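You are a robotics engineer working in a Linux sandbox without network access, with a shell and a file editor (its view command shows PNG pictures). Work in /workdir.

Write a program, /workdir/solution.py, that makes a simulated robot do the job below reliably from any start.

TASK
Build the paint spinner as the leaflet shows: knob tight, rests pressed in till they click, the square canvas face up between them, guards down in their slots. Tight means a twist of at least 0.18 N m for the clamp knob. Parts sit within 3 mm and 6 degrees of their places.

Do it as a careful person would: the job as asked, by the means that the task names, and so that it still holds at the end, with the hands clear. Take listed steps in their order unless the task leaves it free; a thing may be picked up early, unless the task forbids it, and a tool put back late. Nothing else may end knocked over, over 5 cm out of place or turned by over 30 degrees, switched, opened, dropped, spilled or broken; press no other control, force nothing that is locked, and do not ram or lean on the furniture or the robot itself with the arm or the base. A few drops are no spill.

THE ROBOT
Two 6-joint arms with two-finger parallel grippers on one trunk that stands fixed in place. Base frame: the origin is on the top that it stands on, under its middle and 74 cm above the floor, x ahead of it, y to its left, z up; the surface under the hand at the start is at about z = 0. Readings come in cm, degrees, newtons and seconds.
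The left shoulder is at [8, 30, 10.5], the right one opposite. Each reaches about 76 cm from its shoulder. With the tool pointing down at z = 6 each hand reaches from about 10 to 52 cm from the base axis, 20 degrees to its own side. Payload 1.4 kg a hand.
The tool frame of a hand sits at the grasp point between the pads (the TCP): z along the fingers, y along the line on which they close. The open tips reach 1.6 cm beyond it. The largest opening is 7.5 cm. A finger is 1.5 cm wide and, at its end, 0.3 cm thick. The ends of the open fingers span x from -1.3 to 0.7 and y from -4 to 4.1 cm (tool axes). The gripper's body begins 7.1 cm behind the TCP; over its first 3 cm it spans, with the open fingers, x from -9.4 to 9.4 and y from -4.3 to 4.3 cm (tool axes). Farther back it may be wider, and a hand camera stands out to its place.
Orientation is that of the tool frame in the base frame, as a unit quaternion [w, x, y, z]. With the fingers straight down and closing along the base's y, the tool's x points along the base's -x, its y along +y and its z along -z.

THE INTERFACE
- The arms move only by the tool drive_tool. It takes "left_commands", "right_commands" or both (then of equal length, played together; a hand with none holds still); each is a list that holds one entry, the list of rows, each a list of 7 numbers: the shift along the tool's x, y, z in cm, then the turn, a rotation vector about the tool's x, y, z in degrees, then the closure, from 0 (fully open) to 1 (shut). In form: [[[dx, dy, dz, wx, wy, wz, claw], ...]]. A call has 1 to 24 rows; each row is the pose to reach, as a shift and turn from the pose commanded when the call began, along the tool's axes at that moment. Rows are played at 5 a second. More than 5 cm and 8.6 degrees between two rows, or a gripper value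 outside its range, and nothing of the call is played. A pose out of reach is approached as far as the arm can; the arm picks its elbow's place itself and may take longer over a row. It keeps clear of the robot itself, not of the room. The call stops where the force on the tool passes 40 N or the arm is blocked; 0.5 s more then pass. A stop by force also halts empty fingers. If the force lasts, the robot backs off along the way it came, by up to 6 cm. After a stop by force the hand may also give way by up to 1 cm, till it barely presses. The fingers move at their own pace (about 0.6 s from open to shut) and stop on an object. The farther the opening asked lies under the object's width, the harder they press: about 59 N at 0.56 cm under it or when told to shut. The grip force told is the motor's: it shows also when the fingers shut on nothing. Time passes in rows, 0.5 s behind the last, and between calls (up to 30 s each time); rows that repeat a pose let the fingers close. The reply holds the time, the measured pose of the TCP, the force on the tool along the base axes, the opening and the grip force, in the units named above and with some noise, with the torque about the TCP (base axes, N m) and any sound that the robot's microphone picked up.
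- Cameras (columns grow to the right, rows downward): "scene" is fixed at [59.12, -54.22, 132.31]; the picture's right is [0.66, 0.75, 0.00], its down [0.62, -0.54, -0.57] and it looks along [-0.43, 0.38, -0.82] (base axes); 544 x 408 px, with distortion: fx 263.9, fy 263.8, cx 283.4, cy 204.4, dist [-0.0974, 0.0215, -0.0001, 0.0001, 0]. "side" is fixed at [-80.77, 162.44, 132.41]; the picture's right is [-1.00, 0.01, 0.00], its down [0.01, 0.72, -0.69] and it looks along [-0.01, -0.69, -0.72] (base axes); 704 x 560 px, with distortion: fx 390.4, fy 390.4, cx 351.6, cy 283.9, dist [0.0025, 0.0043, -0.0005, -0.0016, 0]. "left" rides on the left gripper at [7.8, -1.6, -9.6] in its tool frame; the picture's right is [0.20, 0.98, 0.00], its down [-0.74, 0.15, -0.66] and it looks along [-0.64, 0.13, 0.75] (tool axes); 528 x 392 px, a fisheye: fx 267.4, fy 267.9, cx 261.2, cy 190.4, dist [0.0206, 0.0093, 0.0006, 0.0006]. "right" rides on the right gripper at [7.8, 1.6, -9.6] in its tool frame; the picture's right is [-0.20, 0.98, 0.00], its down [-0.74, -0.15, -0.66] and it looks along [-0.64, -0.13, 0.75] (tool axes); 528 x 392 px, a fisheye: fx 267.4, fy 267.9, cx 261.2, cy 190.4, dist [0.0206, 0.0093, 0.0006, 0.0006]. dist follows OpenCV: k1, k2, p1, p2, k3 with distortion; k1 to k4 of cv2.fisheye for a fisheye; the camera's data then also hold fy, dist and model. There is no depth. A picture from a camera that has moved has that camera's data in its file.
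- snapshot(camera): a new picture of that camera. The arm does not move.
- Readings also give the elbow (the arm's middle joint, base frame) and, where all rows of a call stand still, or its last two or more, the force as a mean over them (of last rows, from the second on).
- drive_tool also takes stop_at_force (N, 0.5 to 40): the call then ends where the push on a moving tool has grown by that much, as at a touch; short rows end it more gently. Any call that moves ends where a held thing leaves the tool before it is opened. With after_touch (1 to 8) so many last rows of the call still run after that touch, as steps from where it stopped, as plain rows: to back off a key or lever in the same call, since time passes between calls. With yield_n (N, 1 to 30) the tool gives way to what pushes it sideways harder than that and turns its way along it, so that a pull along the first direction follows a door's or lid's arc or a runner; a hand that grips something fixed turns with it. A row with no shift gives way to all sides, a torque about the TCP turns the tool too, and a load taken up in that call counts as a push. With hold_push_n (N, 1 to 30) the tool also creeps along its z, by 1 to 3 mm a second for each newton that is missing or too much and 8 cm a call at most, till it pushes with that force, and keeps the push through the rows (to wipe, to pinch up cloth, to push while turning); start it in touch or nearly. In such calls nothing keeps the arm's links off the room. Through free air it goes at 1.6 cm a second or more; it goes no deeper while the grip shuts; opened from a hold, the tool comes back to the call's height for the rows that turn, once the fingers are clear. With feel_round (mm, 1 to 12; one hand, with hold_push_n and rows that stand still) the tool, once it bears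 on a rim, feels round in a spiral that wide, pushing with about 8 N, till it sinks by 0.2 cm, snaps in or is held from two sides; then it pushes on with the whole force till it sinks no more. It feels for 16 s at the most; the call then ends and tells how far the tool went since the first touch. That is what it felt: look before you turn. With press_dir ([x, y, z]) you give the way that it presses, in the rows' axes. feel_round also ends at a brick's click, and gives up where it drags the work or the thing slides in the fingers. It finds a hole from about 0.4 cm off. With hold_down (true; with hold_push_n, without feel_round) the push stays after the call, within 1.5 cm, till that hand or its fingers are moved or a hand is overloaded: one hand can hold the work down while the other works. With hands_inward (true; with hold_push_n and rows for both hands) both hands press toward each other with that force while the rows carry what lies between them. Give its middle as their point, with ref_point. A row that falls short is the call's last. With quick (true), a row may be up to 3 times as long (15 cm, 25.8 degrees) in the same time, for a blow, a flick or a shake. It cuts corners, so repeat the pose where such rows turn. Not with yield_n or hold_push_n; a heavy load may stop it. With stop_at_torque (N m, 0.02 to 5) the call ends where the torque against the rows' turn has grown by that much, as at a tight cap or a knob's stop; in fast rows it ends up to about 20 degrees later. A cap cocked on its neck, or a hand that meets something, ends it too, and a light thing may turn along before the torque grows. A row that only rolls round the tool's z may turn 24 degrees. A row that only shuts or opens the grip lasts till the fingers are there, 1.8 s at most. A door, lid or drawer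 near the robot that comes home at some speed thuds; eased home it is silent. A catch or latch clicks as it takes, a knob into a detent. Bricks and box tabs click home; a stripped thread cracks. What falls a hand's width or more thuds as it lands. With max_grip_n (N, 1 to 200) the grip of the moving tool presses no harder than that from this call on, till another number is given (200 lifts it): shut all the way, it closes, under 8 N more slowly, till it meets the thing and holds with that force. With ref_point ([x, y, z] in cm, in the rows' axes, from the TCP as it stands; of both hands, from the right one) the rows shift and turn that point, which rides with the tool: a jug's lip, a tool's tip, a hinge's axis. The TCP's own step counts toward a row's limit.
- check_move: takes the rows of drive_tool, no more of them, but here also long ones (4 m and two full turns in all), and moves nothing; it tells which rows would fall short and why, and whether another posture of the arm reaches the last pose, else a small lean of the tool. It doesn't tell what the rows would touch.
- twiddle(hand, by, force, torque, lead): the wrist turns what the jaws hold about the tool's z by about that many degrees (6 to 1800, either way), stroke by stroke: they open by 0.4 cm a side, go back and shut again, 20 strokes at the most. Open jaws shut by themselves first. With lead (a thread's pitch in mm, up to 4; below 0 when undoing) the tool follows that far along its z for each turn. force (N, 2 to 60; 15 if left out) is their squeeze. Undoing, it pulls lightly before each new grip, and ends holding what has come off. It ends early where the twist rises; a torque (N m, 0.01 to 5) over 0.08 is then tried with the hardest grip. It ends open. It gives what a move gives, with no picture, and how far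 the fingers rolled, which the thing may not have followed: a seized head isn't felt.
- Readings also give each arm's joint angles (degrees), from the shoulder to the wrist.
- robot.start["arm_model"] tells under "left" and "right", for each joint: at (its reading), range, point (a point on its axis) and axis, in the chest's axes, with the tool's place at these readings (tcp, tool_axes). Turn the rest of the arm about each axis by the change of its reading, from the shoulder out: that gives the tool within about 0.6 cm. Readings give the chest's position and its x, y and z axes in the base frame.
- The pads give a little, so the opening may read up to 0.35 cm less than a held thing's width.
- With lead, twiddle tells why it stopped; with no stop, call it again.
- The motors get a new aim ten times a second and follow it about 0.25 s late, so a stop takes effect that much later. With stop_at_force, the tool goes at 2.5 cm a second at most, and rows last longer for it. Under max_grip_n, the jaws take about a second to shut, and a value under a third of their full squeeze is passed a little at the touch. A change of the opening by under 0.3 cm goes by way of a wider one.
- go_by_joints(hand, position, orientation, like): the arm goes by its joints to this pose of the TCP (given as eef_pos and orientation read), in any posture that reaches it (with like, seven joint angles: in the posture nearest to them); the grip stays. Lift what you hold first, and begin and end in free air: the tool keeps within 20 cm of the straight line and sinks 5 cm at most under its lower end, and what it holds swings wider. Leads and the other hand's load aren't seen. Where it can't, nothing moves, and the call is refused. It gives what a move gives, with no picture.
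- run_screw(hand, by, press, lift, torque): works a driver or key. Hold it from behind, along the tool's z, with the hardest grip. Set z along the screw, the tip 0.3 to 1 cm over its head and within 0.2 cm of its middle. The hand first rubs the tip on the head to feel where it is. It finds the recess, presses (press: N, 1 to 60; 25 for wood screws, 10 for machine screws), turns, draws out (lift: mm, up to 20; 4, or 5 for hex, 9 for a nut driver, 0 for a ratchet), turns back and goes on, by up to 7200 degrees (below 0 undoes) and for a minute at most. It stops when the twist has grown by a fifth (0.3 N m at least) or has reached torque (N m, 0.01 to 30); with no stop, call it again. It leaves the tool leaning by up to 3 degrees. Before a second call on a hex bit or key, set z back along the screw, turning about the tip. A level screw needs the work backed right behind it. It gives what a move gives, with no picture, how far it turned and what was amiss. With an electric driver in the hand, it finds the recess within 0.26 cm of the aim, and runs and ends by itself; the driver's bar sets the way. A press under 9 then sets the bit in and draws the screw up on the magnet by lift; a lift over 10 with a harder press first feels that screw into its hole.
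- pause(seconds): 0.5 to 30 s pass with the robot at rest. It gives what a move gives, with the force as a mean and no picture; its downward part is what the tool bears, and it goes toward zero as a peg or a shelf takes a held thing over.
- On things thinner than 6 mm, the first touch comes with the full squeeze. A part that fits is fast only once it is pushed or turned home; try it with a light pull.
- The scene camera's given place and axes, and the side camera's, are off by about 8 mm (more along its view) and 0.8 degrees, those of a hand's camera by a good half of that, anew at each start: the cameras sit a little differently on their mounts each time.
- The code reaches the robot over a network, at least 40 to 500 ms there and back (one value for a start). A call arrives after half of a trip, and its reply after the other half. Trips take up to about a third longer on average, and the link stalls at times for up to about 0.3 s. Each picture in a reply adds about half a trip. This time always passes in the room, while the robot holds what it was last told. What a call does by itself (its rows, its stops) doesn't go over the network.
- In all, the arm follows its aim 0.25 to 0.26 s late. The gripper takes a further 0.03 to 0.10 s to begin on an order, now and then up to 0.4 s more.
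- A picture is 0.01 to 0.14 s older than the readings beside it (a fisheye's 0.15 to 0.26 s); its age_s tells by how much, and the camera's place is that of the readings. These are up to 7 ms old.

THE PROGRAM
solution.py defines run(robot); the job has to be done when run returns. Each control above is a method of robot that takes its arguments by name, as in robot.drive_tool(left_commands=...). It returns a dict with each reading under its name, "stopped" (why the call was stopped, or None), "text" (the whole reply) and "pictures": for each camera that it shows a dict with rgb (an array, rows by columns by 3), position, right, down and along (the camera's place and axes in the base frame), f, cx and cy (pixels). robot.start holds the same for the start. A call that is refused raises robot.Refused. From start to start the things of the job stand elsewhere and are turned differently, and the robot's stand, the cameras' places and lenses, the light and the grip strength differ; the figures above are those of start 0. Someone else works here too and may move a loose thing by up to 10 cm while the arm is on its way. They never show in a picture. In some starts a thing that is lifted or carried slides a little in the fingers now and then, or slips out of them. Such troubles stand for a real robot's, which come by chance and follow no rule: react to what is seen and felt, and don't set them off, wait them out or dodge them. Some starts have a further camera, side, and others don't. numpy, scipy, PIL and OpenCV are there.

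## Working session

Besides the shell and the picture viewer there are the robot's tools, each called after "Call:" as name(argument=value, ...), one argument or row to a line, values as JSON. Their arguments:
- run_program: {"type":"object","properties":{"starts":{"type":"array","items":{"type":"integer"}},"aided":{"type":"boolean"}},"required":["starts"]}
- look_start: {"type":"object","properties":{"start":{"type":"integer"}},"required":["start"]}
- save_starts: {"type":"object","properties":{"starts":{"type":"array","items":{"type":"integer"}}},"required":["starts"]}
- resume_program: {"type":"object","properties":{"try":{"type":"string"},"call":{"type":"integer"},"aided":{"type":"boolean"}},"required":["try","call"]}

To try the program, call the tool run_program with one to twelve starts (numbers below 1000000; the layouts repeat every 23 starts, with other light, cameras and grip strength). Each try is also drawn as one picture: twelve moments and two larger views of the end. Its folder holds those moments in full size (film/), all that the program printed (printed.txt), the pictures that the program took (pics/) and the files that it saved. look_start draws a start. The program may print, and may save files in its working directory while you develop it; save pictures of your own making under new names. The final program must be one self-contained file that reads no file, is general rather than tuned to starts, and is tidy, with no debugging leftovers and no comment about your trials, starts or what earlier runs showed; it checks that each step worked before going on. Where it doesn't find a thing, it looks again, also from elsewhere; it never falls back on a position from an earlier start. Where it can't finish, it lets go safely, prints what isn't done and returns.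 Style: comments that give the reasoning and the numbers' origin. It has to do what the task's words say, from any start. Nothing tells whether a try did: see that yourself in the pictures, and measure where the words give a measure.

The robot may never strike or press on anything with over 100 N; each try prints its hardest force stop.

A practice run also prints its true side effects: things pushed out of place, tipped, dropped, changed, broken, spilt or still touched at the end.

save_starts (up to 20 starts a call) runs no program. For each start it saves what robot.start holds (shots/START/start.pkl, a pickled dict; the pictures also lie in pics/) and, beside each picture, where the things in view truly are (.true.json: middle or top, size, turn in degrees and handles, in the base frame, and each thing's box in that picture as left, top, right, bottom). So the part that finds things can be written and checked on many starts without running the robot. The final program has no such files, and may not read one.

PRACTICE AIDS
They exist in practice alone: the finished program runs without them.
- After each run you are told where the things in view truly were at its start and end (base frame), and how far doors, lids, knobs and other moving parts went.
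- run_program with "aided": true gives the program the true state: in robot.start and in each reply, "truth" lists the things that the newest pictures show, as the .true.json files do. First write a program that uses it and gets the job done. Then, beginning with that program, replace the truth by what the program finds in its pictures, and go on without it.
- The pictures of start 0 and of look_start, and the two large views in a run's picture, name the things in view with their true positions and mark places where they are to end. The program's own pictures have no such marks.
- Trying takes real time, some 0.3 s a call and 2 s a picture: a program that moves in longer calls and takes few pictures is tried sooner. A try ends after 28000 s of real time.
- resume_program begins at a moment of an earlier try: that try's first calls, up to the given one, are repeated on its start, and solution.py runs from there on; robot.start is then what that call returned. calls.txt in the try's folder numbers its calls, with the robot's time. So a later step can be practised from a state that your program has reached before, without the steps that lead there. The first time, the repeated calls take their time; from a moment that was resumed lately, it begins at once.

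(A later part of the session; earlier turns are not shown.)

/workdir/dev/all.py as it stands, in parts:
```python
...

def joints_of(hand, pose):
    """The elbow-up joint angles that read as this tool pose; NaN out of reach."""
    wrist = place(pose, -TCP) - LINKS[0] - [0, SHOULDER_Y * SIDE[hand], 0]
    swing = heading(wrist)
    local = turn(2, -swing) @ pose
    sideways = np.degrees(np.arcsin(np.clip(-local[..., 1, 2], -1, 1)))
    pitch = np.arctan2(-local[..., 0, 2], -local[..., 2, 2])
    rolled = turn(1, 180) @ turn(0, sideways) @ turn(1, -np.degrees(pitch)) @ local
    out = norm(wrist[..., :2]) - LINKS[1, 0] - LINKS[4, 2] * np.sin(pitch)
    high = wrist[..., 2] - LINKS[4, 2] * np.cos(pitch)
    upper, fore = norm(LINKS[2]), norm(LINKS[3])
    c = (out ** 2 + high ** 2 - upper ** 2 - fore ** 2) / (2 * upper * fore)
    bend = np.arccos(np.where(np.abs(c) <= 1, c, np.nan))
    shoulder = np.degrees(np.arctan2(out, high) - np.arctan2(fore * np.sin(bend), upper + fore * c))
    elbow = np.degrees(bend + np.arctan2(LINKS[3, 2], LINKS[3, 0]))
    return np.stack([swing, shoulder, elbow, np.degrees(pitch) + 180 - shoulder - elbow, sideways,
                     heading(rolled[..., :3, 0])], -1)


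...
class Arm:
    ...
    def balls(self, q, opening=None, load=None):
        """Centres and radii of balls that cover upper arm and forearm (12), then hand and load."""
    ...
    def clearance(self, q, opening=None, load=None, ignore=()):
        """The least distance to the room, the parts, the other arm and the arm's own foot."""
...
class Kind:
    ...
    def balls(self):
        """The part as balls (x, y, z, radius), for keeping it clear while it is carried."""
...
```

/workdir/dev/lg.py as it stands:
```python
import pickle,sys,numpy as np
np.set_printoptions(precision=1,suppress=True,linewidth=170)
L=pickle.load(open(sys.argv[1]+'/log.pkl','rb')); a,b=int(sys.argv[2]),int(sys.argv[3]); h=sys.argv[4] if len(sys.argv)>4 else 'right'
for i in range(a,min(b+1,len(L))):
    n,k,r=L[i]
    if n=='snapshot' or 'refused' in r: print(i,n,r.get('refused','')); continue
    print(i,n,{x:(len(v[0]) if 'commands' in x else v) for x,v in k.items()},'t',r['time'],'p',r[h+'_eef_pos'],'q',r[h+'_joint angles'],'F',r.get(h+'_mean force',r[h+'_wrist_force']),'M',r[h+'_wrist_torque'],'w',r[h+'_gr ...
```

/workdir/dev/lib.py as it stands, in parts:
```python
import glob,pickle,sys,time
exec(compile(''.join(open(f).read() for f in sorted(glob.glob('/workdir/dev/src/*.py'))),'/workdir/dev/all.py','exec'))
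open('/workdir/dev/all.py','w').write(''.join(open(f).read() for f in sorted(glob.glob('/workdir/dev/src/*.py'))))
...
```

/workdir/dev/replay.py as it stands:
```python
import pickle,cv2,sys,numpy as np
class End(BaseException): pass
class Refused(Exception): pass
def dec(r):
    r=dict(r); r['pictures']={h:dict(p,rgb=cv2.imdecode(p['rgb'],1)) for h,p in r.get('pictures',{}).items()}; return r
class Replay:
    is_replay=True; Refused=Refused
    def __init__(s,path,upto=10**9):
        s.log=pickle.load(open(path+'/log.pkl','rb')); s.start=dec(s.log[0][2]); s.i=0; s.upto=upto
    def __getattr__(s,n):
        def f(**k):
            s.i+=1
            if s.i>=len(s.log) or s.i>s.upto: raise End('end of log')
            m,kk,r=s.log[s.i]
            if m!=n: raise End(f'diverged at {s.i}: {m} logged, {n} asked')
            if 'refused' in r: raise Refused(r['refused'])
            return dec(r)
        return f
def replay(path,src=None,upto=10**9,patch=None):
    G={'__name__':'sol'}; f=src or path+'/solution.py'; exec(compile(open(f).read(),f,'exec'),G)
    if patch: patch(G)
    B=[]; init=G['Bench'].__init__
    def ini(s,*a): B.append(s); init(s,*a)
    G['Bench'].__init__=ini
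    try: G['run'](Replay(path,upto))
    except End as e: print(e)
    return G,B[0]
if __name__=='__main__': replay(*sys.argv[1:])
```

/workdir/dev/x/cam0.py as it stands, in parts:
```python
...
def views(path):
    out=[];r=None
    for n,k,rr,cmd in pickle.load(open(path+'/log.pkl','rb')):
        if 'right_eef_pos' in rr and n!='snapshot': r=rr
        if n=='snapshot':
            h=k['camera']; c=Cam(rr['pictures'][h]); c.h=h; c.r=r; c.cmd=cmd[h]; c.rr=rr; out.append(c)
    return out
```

```bash
cd /workdir && python3 dev/lg.py runs/009_start5 102 115; cat > /tmp/a.py <<'E'
import sys; sys.path.insert(0,'/workdir/dev')
from replay import *
def patch(G):
    fw=G['Bench'].find_wall
    def f(s):
        fw(s); print('wall',s.wall_y,'base',s.base[:3,3],s.right.colour_cast, len(s.views))
    G['Bench'].find_wall=f
G,b=replay('/workdir/runs/009_start15',patch=patch)
print(b.robot.start['right_eef_pos'])
E
python3 /tmp/a.py; cat runs/009_start15/printed.txt | cut -c1-400
```

```text
102 drive_tool {'right_commands': 7} t 258.8 p [38.46, 0.88, 7.78] q [44.1, 41.8, 0.0, 57.4, 70.4, 90.2, -4.8] F [2.98, 3.0, 0.43] M [-0.03, 0.0, -0.05] w 2.42 33.9 
103 drive_tool {'right_commands': 5} t 260.5 p [38.44, 0.93, 7.76] q [44.2, 41.9, 0.0, 57.3, 70.4, 90.2, -4.8] F [-0.33, -0.29, -1.17] M [-0.01, 0.02, -0.01] w 2.42 33.8 
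104 drive_tool {'right_commands': 8} t 262.8 p [38.39, 0.98, 6.89] q [44.2, 41.8, 0.0, 59.4, 68.3, 90.0, -4.8] F [3.51, 3.5, 0.65] M [-0.04, 0.0, 0.0] w 2.42 34.1 
105 drive_tool {'right_commands': 12} t 265.9 p [38.45, 0.99, 4.54] q [44.1, 41.5, 0.0, 65.3, 62.4, 89.9, -4.9] F [-2.27, -1.93, -0.76] M [-0.03, -0.03, -0.05] w 2.42 34.0 
106 drive_tool {'right_commands': 7} t 268.1 p [38.45, 0.92, 4.41] q [44.0, 41.5, 0.0, 65.6, 62.3, 89.9, -5.0] F [0.42, 0.75, 7.9] M [-0.1, 0.0, -0.07] w 2.43 33.9 
107 drive_tool {'right_commands': 8} t 270.4 p [38.38, 0.88, 4.15] q [44.1, 40.6, 0.0, 67.6, 60.4, 89.9, -5.0] F [0.09, 0.02, 22.87] M [-0.12, 0.03, -0.02] w 2.44 34.4 
108 drive_tool {'right_commands': 10} t 273.1 p [38.22, 0.68, 3.38] q [44.0, 40.6, 0.0, 69.3, 59.2, 89.8, -5.0] F [-1.06, -0.65, 33.0] M [-0.1, 0.02, -0.05] w 2.44 34.9 
109 drive_tool {'right_commands': 8} t 275.4 p [38.42, 0.85, 4.29] q [44.0, 39.7, 0.0, 68.8, 59.4, 89.7, -5.0] F [-2.55, -1.66, 10.85] M [-0.03, 0.0, 0.01] w 2.44 34.4 
110 drive_tool {'right_commands': 2, 'max_grip_n': 200} t 276.9 p [38.31, 0.68, 3.75] q [43.7, 40.2, 0.0, 69.2, 59.3, 89.2, -5.1] F [-1.97, -1.31, 3.98] M [0.01, -0.06, -0.02] w 4.04 0.1 
111 drive_tool {'right_commands': 10} t 279.7 p [38.35, 0.67, 7.12] q [43.7, 40.2, 0.0, 61.7, 67.0, 89.2, -5.2] F [-2.21, -1.69, -1.15] M [0.02, -0.03, -0.06] w 4.04 0.0 
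112 snapshot 
113 snapshot 
114 drive_tool {'left_commands': 13} t 284.2 p [38.34, 0.67, 7.12] q [43.7, 40.2, 0.0, 61.6, 67.1, 89.2, -5.2] F [-1.0, 0.0, -0.7] M [0.02, -0.04, -0.02] w 4.04 0.1 
115 drive_tool {'right_commands': 18} t 286.1 p [39.59, 2.81, 9.79] q [43.6, 34.0, 0.0, 66.9, 57.4, 83.8, -15.9] F [-2.0, -4.2, -3.2] M [0.09, 0.09, 0.03] w 0.58 0.0 stopped in row 6 (right hand): the held thing left the tool; the commanded pose is now the measured one
wall -58.14317143036794 base [39.73 -9.11  0.  ] [ 0.01 -0.02] 9
wall -58.64317143036794 base [39.73 -9.11  0.  ] [ 0.01 -0.02] 10
wall -58.64317143036794 base [39.73 -9.11  0.  ] [ 0.01 -0.02] 11
wall -58.64317143036794 base [39.73 -9.11  0.  ] [ 0.01 -0.02] 12
wall -58.64317143036794 base [39.73 -9.11  0.  ] [ 0.01 -0.02] 13
wall -58.64317143036794 base [39.73 -9.11  0.  ] [ 0.01 -0.02] 14
wall -58.64317143036794 base [39.73 -9.11  0.  ] [ 0.01 -0.02] 15
wall -58.64317143036794 base [39.73 -9.11  0.  ] [ 0.01 -0.02] 16
[40 101s] stopped: stopped in row 12 (right hand): the arm was blocked (forearm on something outside); the commanded pose is now the measured one
[40 101s] text: the right forearm leant on something, up to 29 N

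    b=Hands(robot); b.survey(); top=SEAT_Z; cross=None
                    ~~~~~~~~^^
  File "solution.py", line 1193, in survey
    self.cover(arm, 10 if arm is self.right else 7)
    ~~~~~~~~~~^^^^^^^^^^^^^^^^^^^^^^^^^^^^^^^^^^^^^
  File "solution.py", line 1183, in cover
    self.look_over(arm, points, wanted)
    ~~~~~~~~~~~~~~^^^^^^^^^^^^^^^^^^^^^
  File "solution.py", line 1079, in look_over
    arm.travel(q[gain.argmax()], 0.5, 2)
    ~~~~~~~~~~^^^^^^^^^^^^^^^^^^^^^^^^^^
  File "solution.py", line 425, in travel
    raise Trouble(stopped)
<run_path>.Trouble: stopped in row 12 (right hand): the arm was blocked (forearm on something outside); the commanded pose is now the measured one
Traceback (most recent call last):
  File "/tmp/a.py", line 8, in <module>
    G,b=replay('/workdir/runs/009_start15',patch=patch)
        ~~~~~~^^^^^^^^^^^^^^^^^^^^^^^^^^^^^^^^^^^^^^^^^
  File "/workdir/dev/replay.py", line 25, in replay
    try: G['run'](Replay(path,upto))
         ~~~~~~~~^^^^^^^^^^^^^^^^^^^
  File "/workdir/runs/009_start15/solution.py", line 1624, in run
    try: _run(REC)
         ~~~~^^^^^
  File "/workdir/runs/009_start15/solution.py", line 1560, in run
    b=Hands(robot); b.survey(); top=SEAT_Z; cross=None
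                    ~~~~~~~~^^
  File "/workdir/runs/009_start15/solution.py", line 1193, in survey
    self.cover(arm, 10 if arm is self.right else 7)
    ~~~~~~~~~~^^^^^^^^^^^^^^^^^^^^^^^^^^^^^^^^^^^^^
  File "/workdir/runs/009_start15/solution.py", line 1183, in cover
    self.look_over(arm, points, wanted)
    ~~~~~~~~~~~~~~^^^^^^^^^^^^^^^^^^^^^
  File "/workdir/runs/009_start15/solution.py", line 1079, in look_over
    arm.travel(q[gain.argmax()], 0.5, 2)
    ~~~~~~~~~~^^^^^^^^^^^^^^^^^^^^^^^^^^
  File "/workdir/runs/009_start15/solution.py", line 425, in travel
    raise Trouble(stopped)
sol.Trouble: stopped in row 12 (right hand): the arm was blocked (forearm on something outside); the commanded pose is now the measured one
```

View /workdir/runs/009_start15/film.png

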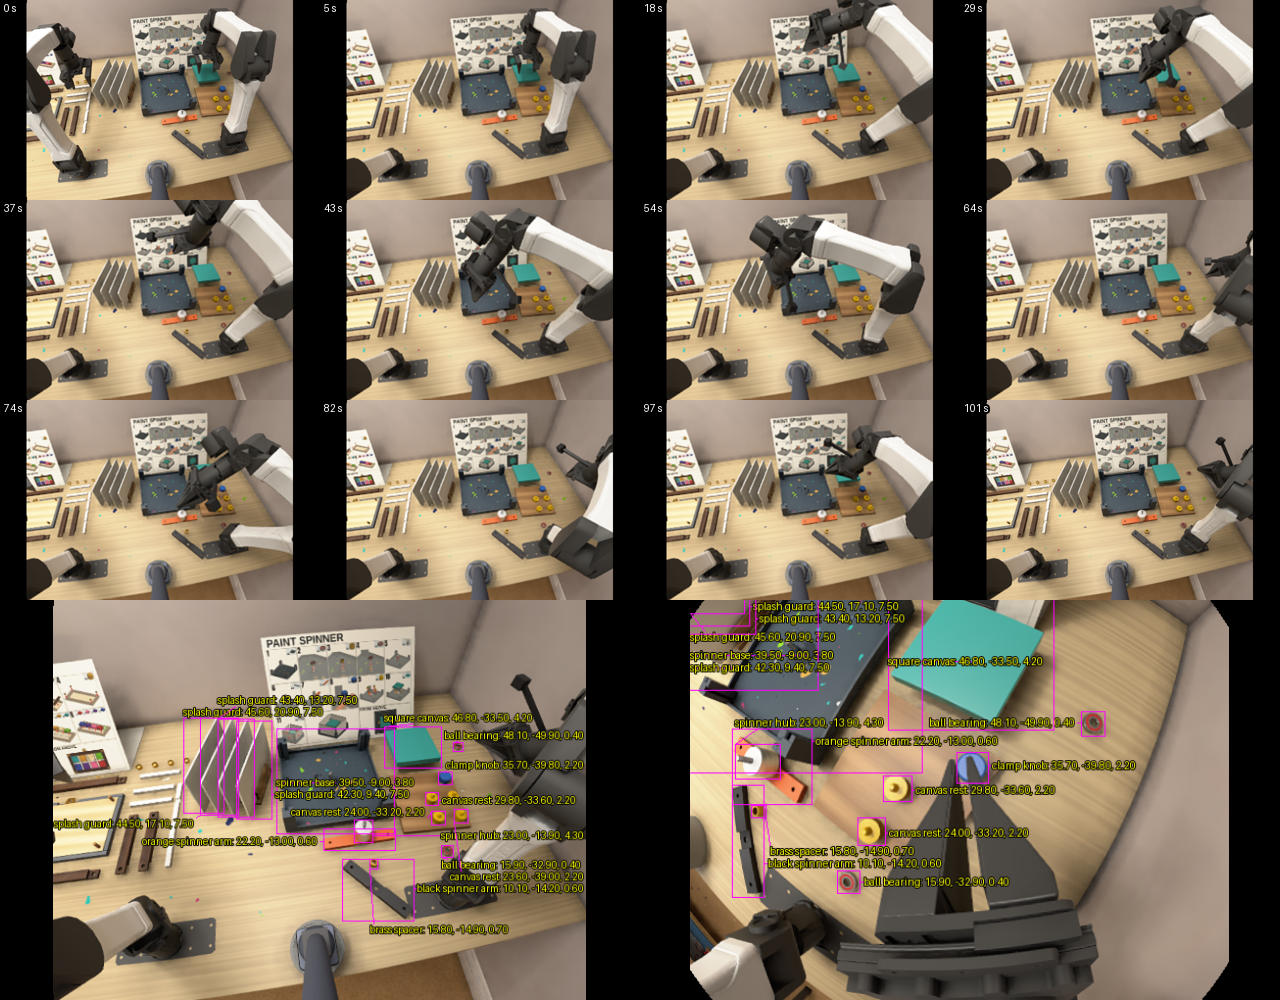

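```bash
cd /workdir && cat > /tmp/a.py <<'E'
import sys; sys.path.insert(0,'/workdir/dev')
from replay import *
G,b=replay('/workdir/runs/009_start15',upto=39)
a=b.right
L=b.robot._r.log
print(L[40][2]['text'])
q=np.array([-51.8,-3.6,110.6,71,46.7-90,90.4])
c,r=a.balls(q)
np.set_printoptions(precision=1,suppress=True,linewidth=170)
print(np.c_[c,r,c[:,1]-r][[*range(12),-1,-2]])
print('aim',a.aim, a.clearance(a.aim), a.clearance(q))
rows=np.array(L[40][1]['right_commands'][0]); T=G['chain']('right',a.command)[-1]
for row in rows: print(G['joints_of']('right',T@G['twist'](row[:6])))
E
python3 /tmp/a.py; ls runs; grep -h "stopped\|leant" runs/006*/*.txt | cut -c1-250 | head
```

```text
end of log
time: 101.0
left_eef_pos: [24.72, 38.6, 27.94]
left_orientation: [0.292, -0.204, 0.932, 0.063]
left_wrist_force: [0.2, -0.1, -0.1]
left_wrist_torque: [-0.01, -0.02, -0.01]
left_grip_width: 7.5
left_gripper_force: 0.1
left_joint angles: [-24.8, -25.0, 0.0, 90.1, 80.2, 89.8, 0.0]
left_elbow: [-2.31, 26.21, 34.39]
right_eef_pos: [33.65, -41.48, 18.95]
right_orientation: [-0.107, 0.877, 0.307, 0.354]
right_wrist_force: [-0.3, 1.3, -1.7]
right_wrist_torque: [-0.01, -0.03, 0.01]
right_grip_width: 0.57
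right_gripper_force: 0.1
right_joint angles: [-51.8, -3.6, 0.0, 110.6, 71.0, 46.7, 90.4]
right_elbow: [6.2, -30.29, 36.89]
right joints allow a turn about the tool's z of: [20.0, -220.0]
the right forearm leant on something, up to 29 N
chest position: [-0.01, 0.02, 10.5]
chest axes: [[1.0, -0.0001, 0.0], [0.0001, 1.0, 0.0], [0.0, 0.0, 1.0]]
head pan, tilt: [-9.0, 56.1]
stops so far: 1
stopped in row 12 (right hand): the arm was blocked (forearm on something outside); the commanded pose is now the measured one
[[  7.  -31.2  15.7   4.  -35.2]
 [  6.7 -30.9  20.9   3.6 -34.5]
 [  6.5 -30.6  26.2   3.6 -34.2]
 [  6.3 -30.4  31.5   4.2 -34.6]
 [  6.1 -30.1  36.8   5.5 -35.6]
 [  7.1 -31.4  42.5   5.2 -36.6]
 [  9.5 -34.4  41.3   4.6 -39. ]
 [ 11.9 -37.5  40.1   3.6 -41.1]
 [ 14.4 -40.6  39.    3.4 -44. ]
 [ 16.8 -43.7  37.8   3.4 -47.1]
 [ 19.2 -46.7  36.6   3.8 -50.5]
 [ 21.6 -49.8  35.5   4.6 -54.4]
 [ 21.8 -50.1  28.3   4.4 -54.5]
 [ 24.4 -48.3  24.9   3.4 -51.7]]
aim [-55.7  -2.  110.9  76.9 -45.6  83. ] 2.6681407643797375 3.0278884522498433
[  0.5 -14.1 113.3  59.5 -26.5 113.4]
[ -4.3 -13.4 112.7  58.8 -27.7 113. ]
[-11.3 -12.5 111.8  57.9 -29.4 112.6]
[-18.  -11.5 110.9  57.  -31.1 112.5]
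[-24.7 -10.6 110.1  56.1 -32.7 112.4]
[-31.2  -9.7 109.3  55.2 -34.3 112.3]
[-37.6  -8.6 108.7  56.3 -36.1 110.9]
[-43.8  -6.3 109.7  63.4 -39.5 101.3]
[-50.   -4.  110.4  70.5 -42.9  91.7]
[-54.   -2.5 110.9  75.2 -45.1  85.4]
[-55.8  -1.9 111.1  77.3 -46.1  82.6]
[-55.8  -1.9 111.1  77.3 -46.1  82.6]
[-55.8  -1.9 111.1  77.3 -46.1  82.6]
003_start3
004_start3
005_start10
005_start3
005_start5
006_start10
007_start0
007_start3
008_start1
008_start12
008_start13
008_start15
008_start2
008_start5
008_start8
008_start9
009_start15
009_start5
STOPPED stopped in row 5 (right hand): the arm was blocked (forearm on something outside); the commanded pose is now the measured one
STOPPED stopped (right hand): the arm was blocked (forearm on something outside); the commanded pose is now the measured one
STOPPED stopped (right hand): the arm was blocked (forearm on something outside); the commanded pose is now the measured one
the right forearm leant on something, up to 16 N
```

```bash
cd /workdir && ls runs/009_start15/pics | head -50; ls runs/009_start15/film; python3 - <<'E'
import cv2,numpy as np
a=cv2.imread('/workdir/start0/pics/000_side.png'); print(a.shape)
b=cv2.imread('/workdir/start0/pics/000_scene.png')
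a=cv2.resize(a[20:300,0:352],None,fx=2,fy=2,interpolation=cv2.INTER_CUBIC)
M=np.zeros((560,704+544,3),np.uint8); M[:,:704]=a; M[:408,704:]=b
cv2.imwrite('/workdir/dev/a.png',M)
E
```

```text
000_left.json
000_left.png
000_right.json
000_right.png
000_scene.json
000_scene.png
000_side.json
000_side.png
007_right.json
007_right.png
008_left.json
008_left.png
012_right.json
012_right.png
016_right.json
016_right.png
019_right.json
019_right.png
023_right.json
023_right.png
026_right.json
026_right.png
029_right.json
029_right.png
031_right.json
031_right.png
034_right.json
034_right.png
036_right.json
036_right.png
040_right.json
040_right.png
044_right.json
044_right.png
047_right.json
047_right.png
049_right.json
049_right.png
052_right.json
052_right.png
00_0s.png
01_5s.png
02_18s.png
03_29s.png
04_37s.png
05_43s.png
06_54s.png
07_64s.png
08_74s.png
09_82s.png
10_97s.png
11_101s.png
(560, 704, 3)
```

View /workdir/dev/a.png

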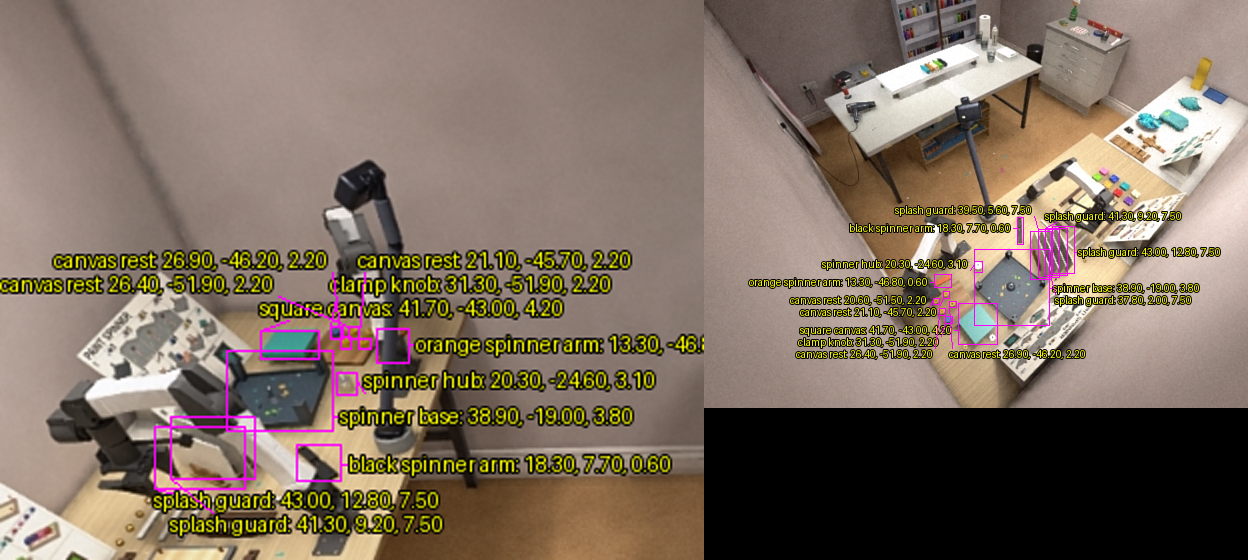

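```bash
cd /workdir && python3 - <<'E'
import cv2,numpy as np
ims=[cv2.imread('/workdir/runs/009_start15/film/'+n) for n in ('05_43s.png','06_54s.png','10_97s.png','00_0s.png')]
print(ims[0].shape)
h,w=ims[0].shape[:2]
M=np.vstack([np.hstack(ims[:2]),np.hstack(ims[2:])])
cv2.imwrite('/workdir/dev/a.png',M)
E
```

```text
(400, 640, 3)
```

View /workdir/dev/a.png

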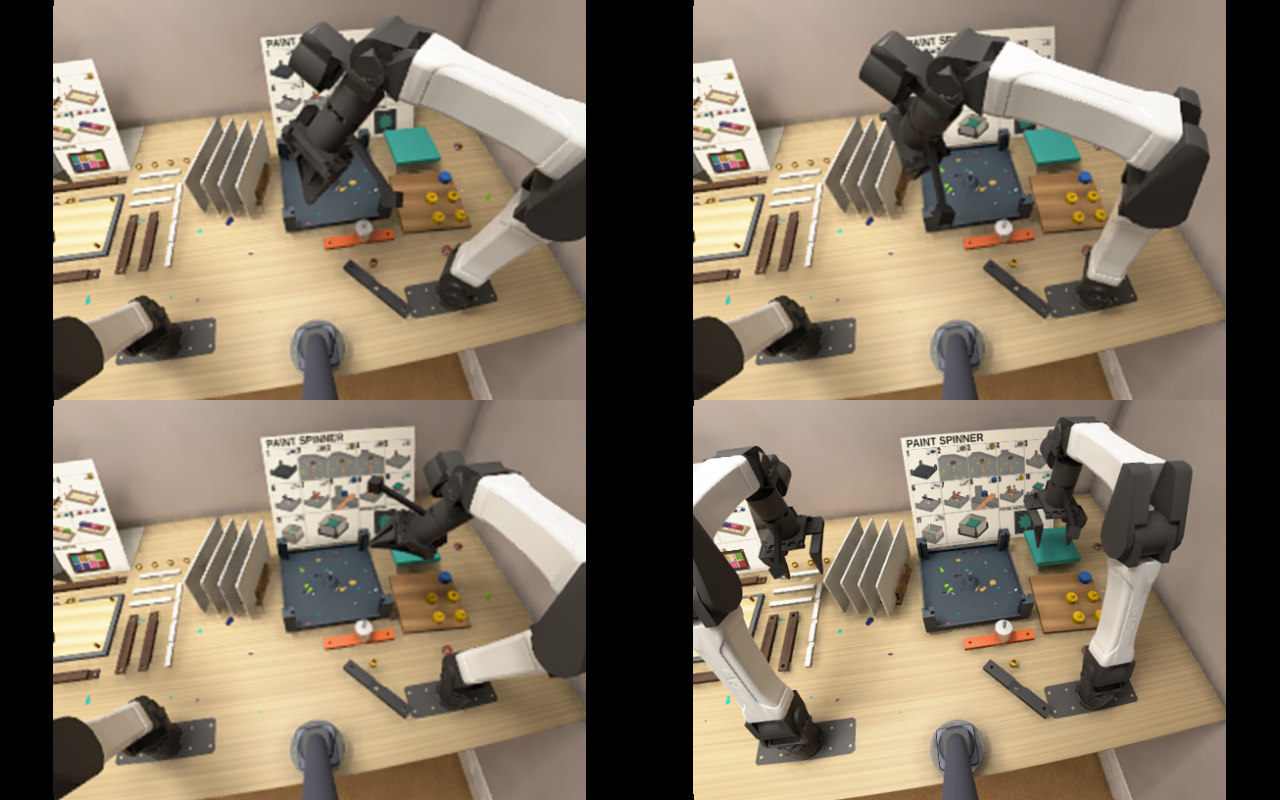

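```bash
cd /workdir && cat > /tmp/a.py <<'E'
import pickle
L=pickle.load(open('/workdir/runs/009_start5/log.pkl','rb'))
for i in (101,103,104,105,106,107,108,109,110,111,113,115):
    r=L[i][2]
    print(i,[(t['centre'],t['foot_top_z'],t['yaw'],t['tilt']) for t in r.get('truth',[]) if t['name'] in('ball bearing','spinner base')], [k for k in r if 'sound' in k])
print([t for t in L[113][2]['truth'] if t['name'] in('ball bearing','spinner base')])
print(L[108][2]['text'][-500:])
print(L[108][2].keys())
E
python3 /tmp/a.py; cat runs/009_start5/printed.txt | tail -5 | cut -c1-300
```

```text
101 [([38.4, 0.1, 3.8], [0.0, 7.5], -90.0, 0), ([39.2, -38.2, 0.4], [0.0, 0.8], 53.0, 0), ([38.4, 0.1, 6.6], [6.1, 7.0], 59.0, 1)] []
103 [([38.4, 0.1, 3.8], [0.0, 7.5], -90.0, 0), ([39.2, -38.2, 0.4], [0.0, 0.8], 53.0, 0), ([38.4, 0.1, 6.1], [5.6, 6.5], 59.0, 1)] []
104 [([38.4, 0.1, 3.8], [0.0, 7.5], -90.0, 0), ([39.2, -38.2, 0.4], [0.0, 0.8], 53.0, 0), ([38.4, 0.2, 5.2], [4.8, 5.7], 59.0, 2)] []
105 [([38.4, 0.1, 3.8], [0.0, 7.5], -90.0, 0), ([39.2, -38.2, 0.4], [0.0, 0.8], 53.0, 0), ([38.4, 0.2, 3.0], [2.5, 3.4], 59.0, 0)] []
106 [([38.4, 0.1, 3.8], [0.0, 7.5], -90.0, 0), ([39.2, -38.2, 0.4], [0.0, 0.8], 53.0, 0), ([38.4, 0.1, 2.9], [2.5, 3.3], 59.0, 0)] []
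107 [([38.4, 0.1, 3.8], [0.0, 7.5], -90.0, 0), ([39.2, -38.2, 0.4], [0.0, 0.8], 53.0, 0), ([38.4, 0.1, 2.9], [2.5, 3.3], 59.0, 0)] []
108 [([38.4, 0.1, 3.8], [0.0, 7.5], -90.0, 0), ([39.2, -38.2, 0.4], [0.0, 0.8], 53.0, 0), ([38.4, 0.1, 2.9], [2.5, 3.3], 59.0, 0)] []
109 [([38.4, 0.1, 3.8], [0.0, 7.5], -90.0, 0), ([39.2, -38.2, 0.4], [0.0, 0.8], 53.0, 0), ([38.4, 0.1, 2.9], [2.5, 3.3], 59.0, 0)] []
110 [([38.4, 0.1, 3.8], [0.0, 7.5], -90.0, 0), ([39.2, -38.2, 0.4], [0.0, 0.8], 53.0, 0), ([38.4, 0.1, 2.9], [2.5, 3.3], 58.0, 0)] []
111 [([38.4, 0.1, 3.8], [0.0, 7.5], -90.0, 0), ([39.2, -38.2, 0.4], [0.0, 0.8], 53.0, 0), ([38.4, 0.1, 2.9], [2.5, 3.3], 58.0, 0)] []
113 [([38.4, 0.1, 3.8], [0.0, 7.5], -90.0, 0), ([39.2, -38.2, 0.4], [0.0, 0.8], 53.0, 0), ([38.4, 0.1, 2.9], [2.5, 3.3], 58.0, 0)] []
115 [([38.5, 0.2, 3.8], [0.0, 7.5], -90.0, 0), ([39.2, -38.2, 0.4], [0.0, 0.8], 53.0, 0), ([38.4, 0.1, 2.9], [2.5, 3.3], 58.0, 0)] []
[{'name': 'spinner base', 'centre': [38.4, 0.1, 3.8], 'size': [25.6, 25.6, 7.5], 'yaw': -90.0, 'tilt': 0, 'foot_top_z': [0.0, 7.5]}, {'name': 'ball bearing', 'centre': [39.2, -38.2, 0.4], 'size': [2.6, 2.6, 0.8], 'yaw': 53.0, 'tilt': 0, 'foot_top_z': [0.0, 0.8]}, {'name': 'ball bearing', 'centre': [38.4, 0.1, 2.9], 'size': [2.6, 2.6, 0.8], 'yaw': 58.0, 'tilt': 0, 'foot_top_z': [2.5, 3.3]}]
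ntation: [0.088, -0.413, 0.906, 0.034]
right_wrist_force: [-0.4, 0.0, 34.4]
right_mean force: [-1.06, -0.65, 33.0]
right_wrist_torque: [-0.1, 0.02, -0.05]
right_grip_width: 2.44
right_gripper_force: 34.9
right_joint angles: [44.0, 40.6, 0.0, 69.3, 59.2, 89.8, -5.0]
right_elbow: [19.81, -16.71, 30.5]
right joints allow a turn about the tool's z of: [120.0, -110.0]
chest position: [0.01, 0.01, 10.5]
chest axes: [[1.0, 0.0, 0.0004], [0.0, 1.0, 0.0], [-0.0004, 0.0, 1.0]]
head pan, tilt: [-8.7, 54.7]
dict_keys(['stopped', 'text', 'time', 'left_eef_pos', 'left_orientation', 'left_wrist_force', 'left_mean force', 'left_wrist_torque', 'left_grip_width', 'left_gripper_force', 'left_joint angles', 'left_elbow', 'right_eef_pos', 'right_orientation', 'right_wrist_force', 'right_mean force', 'right_wrist_torque', 'right_grip_width', 'right_gripper_force', 'right_joint angles', 'right_elbow', "right joints allow a turn about the tool's z of", 'chest position', 'chest axes', 'head pan, tilt', 'truth', 'pictures'])
    ~~~~~~~~~~^^^^^^^^^^^^^^^^^^^^^^^
  File "solution.py", line 425, in travel
    raise Trouble(stopped)
<run_path>.Trouble: stopped in row 6 (right hand): the held thing left the tool; the commanded pose is now the measured one
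```

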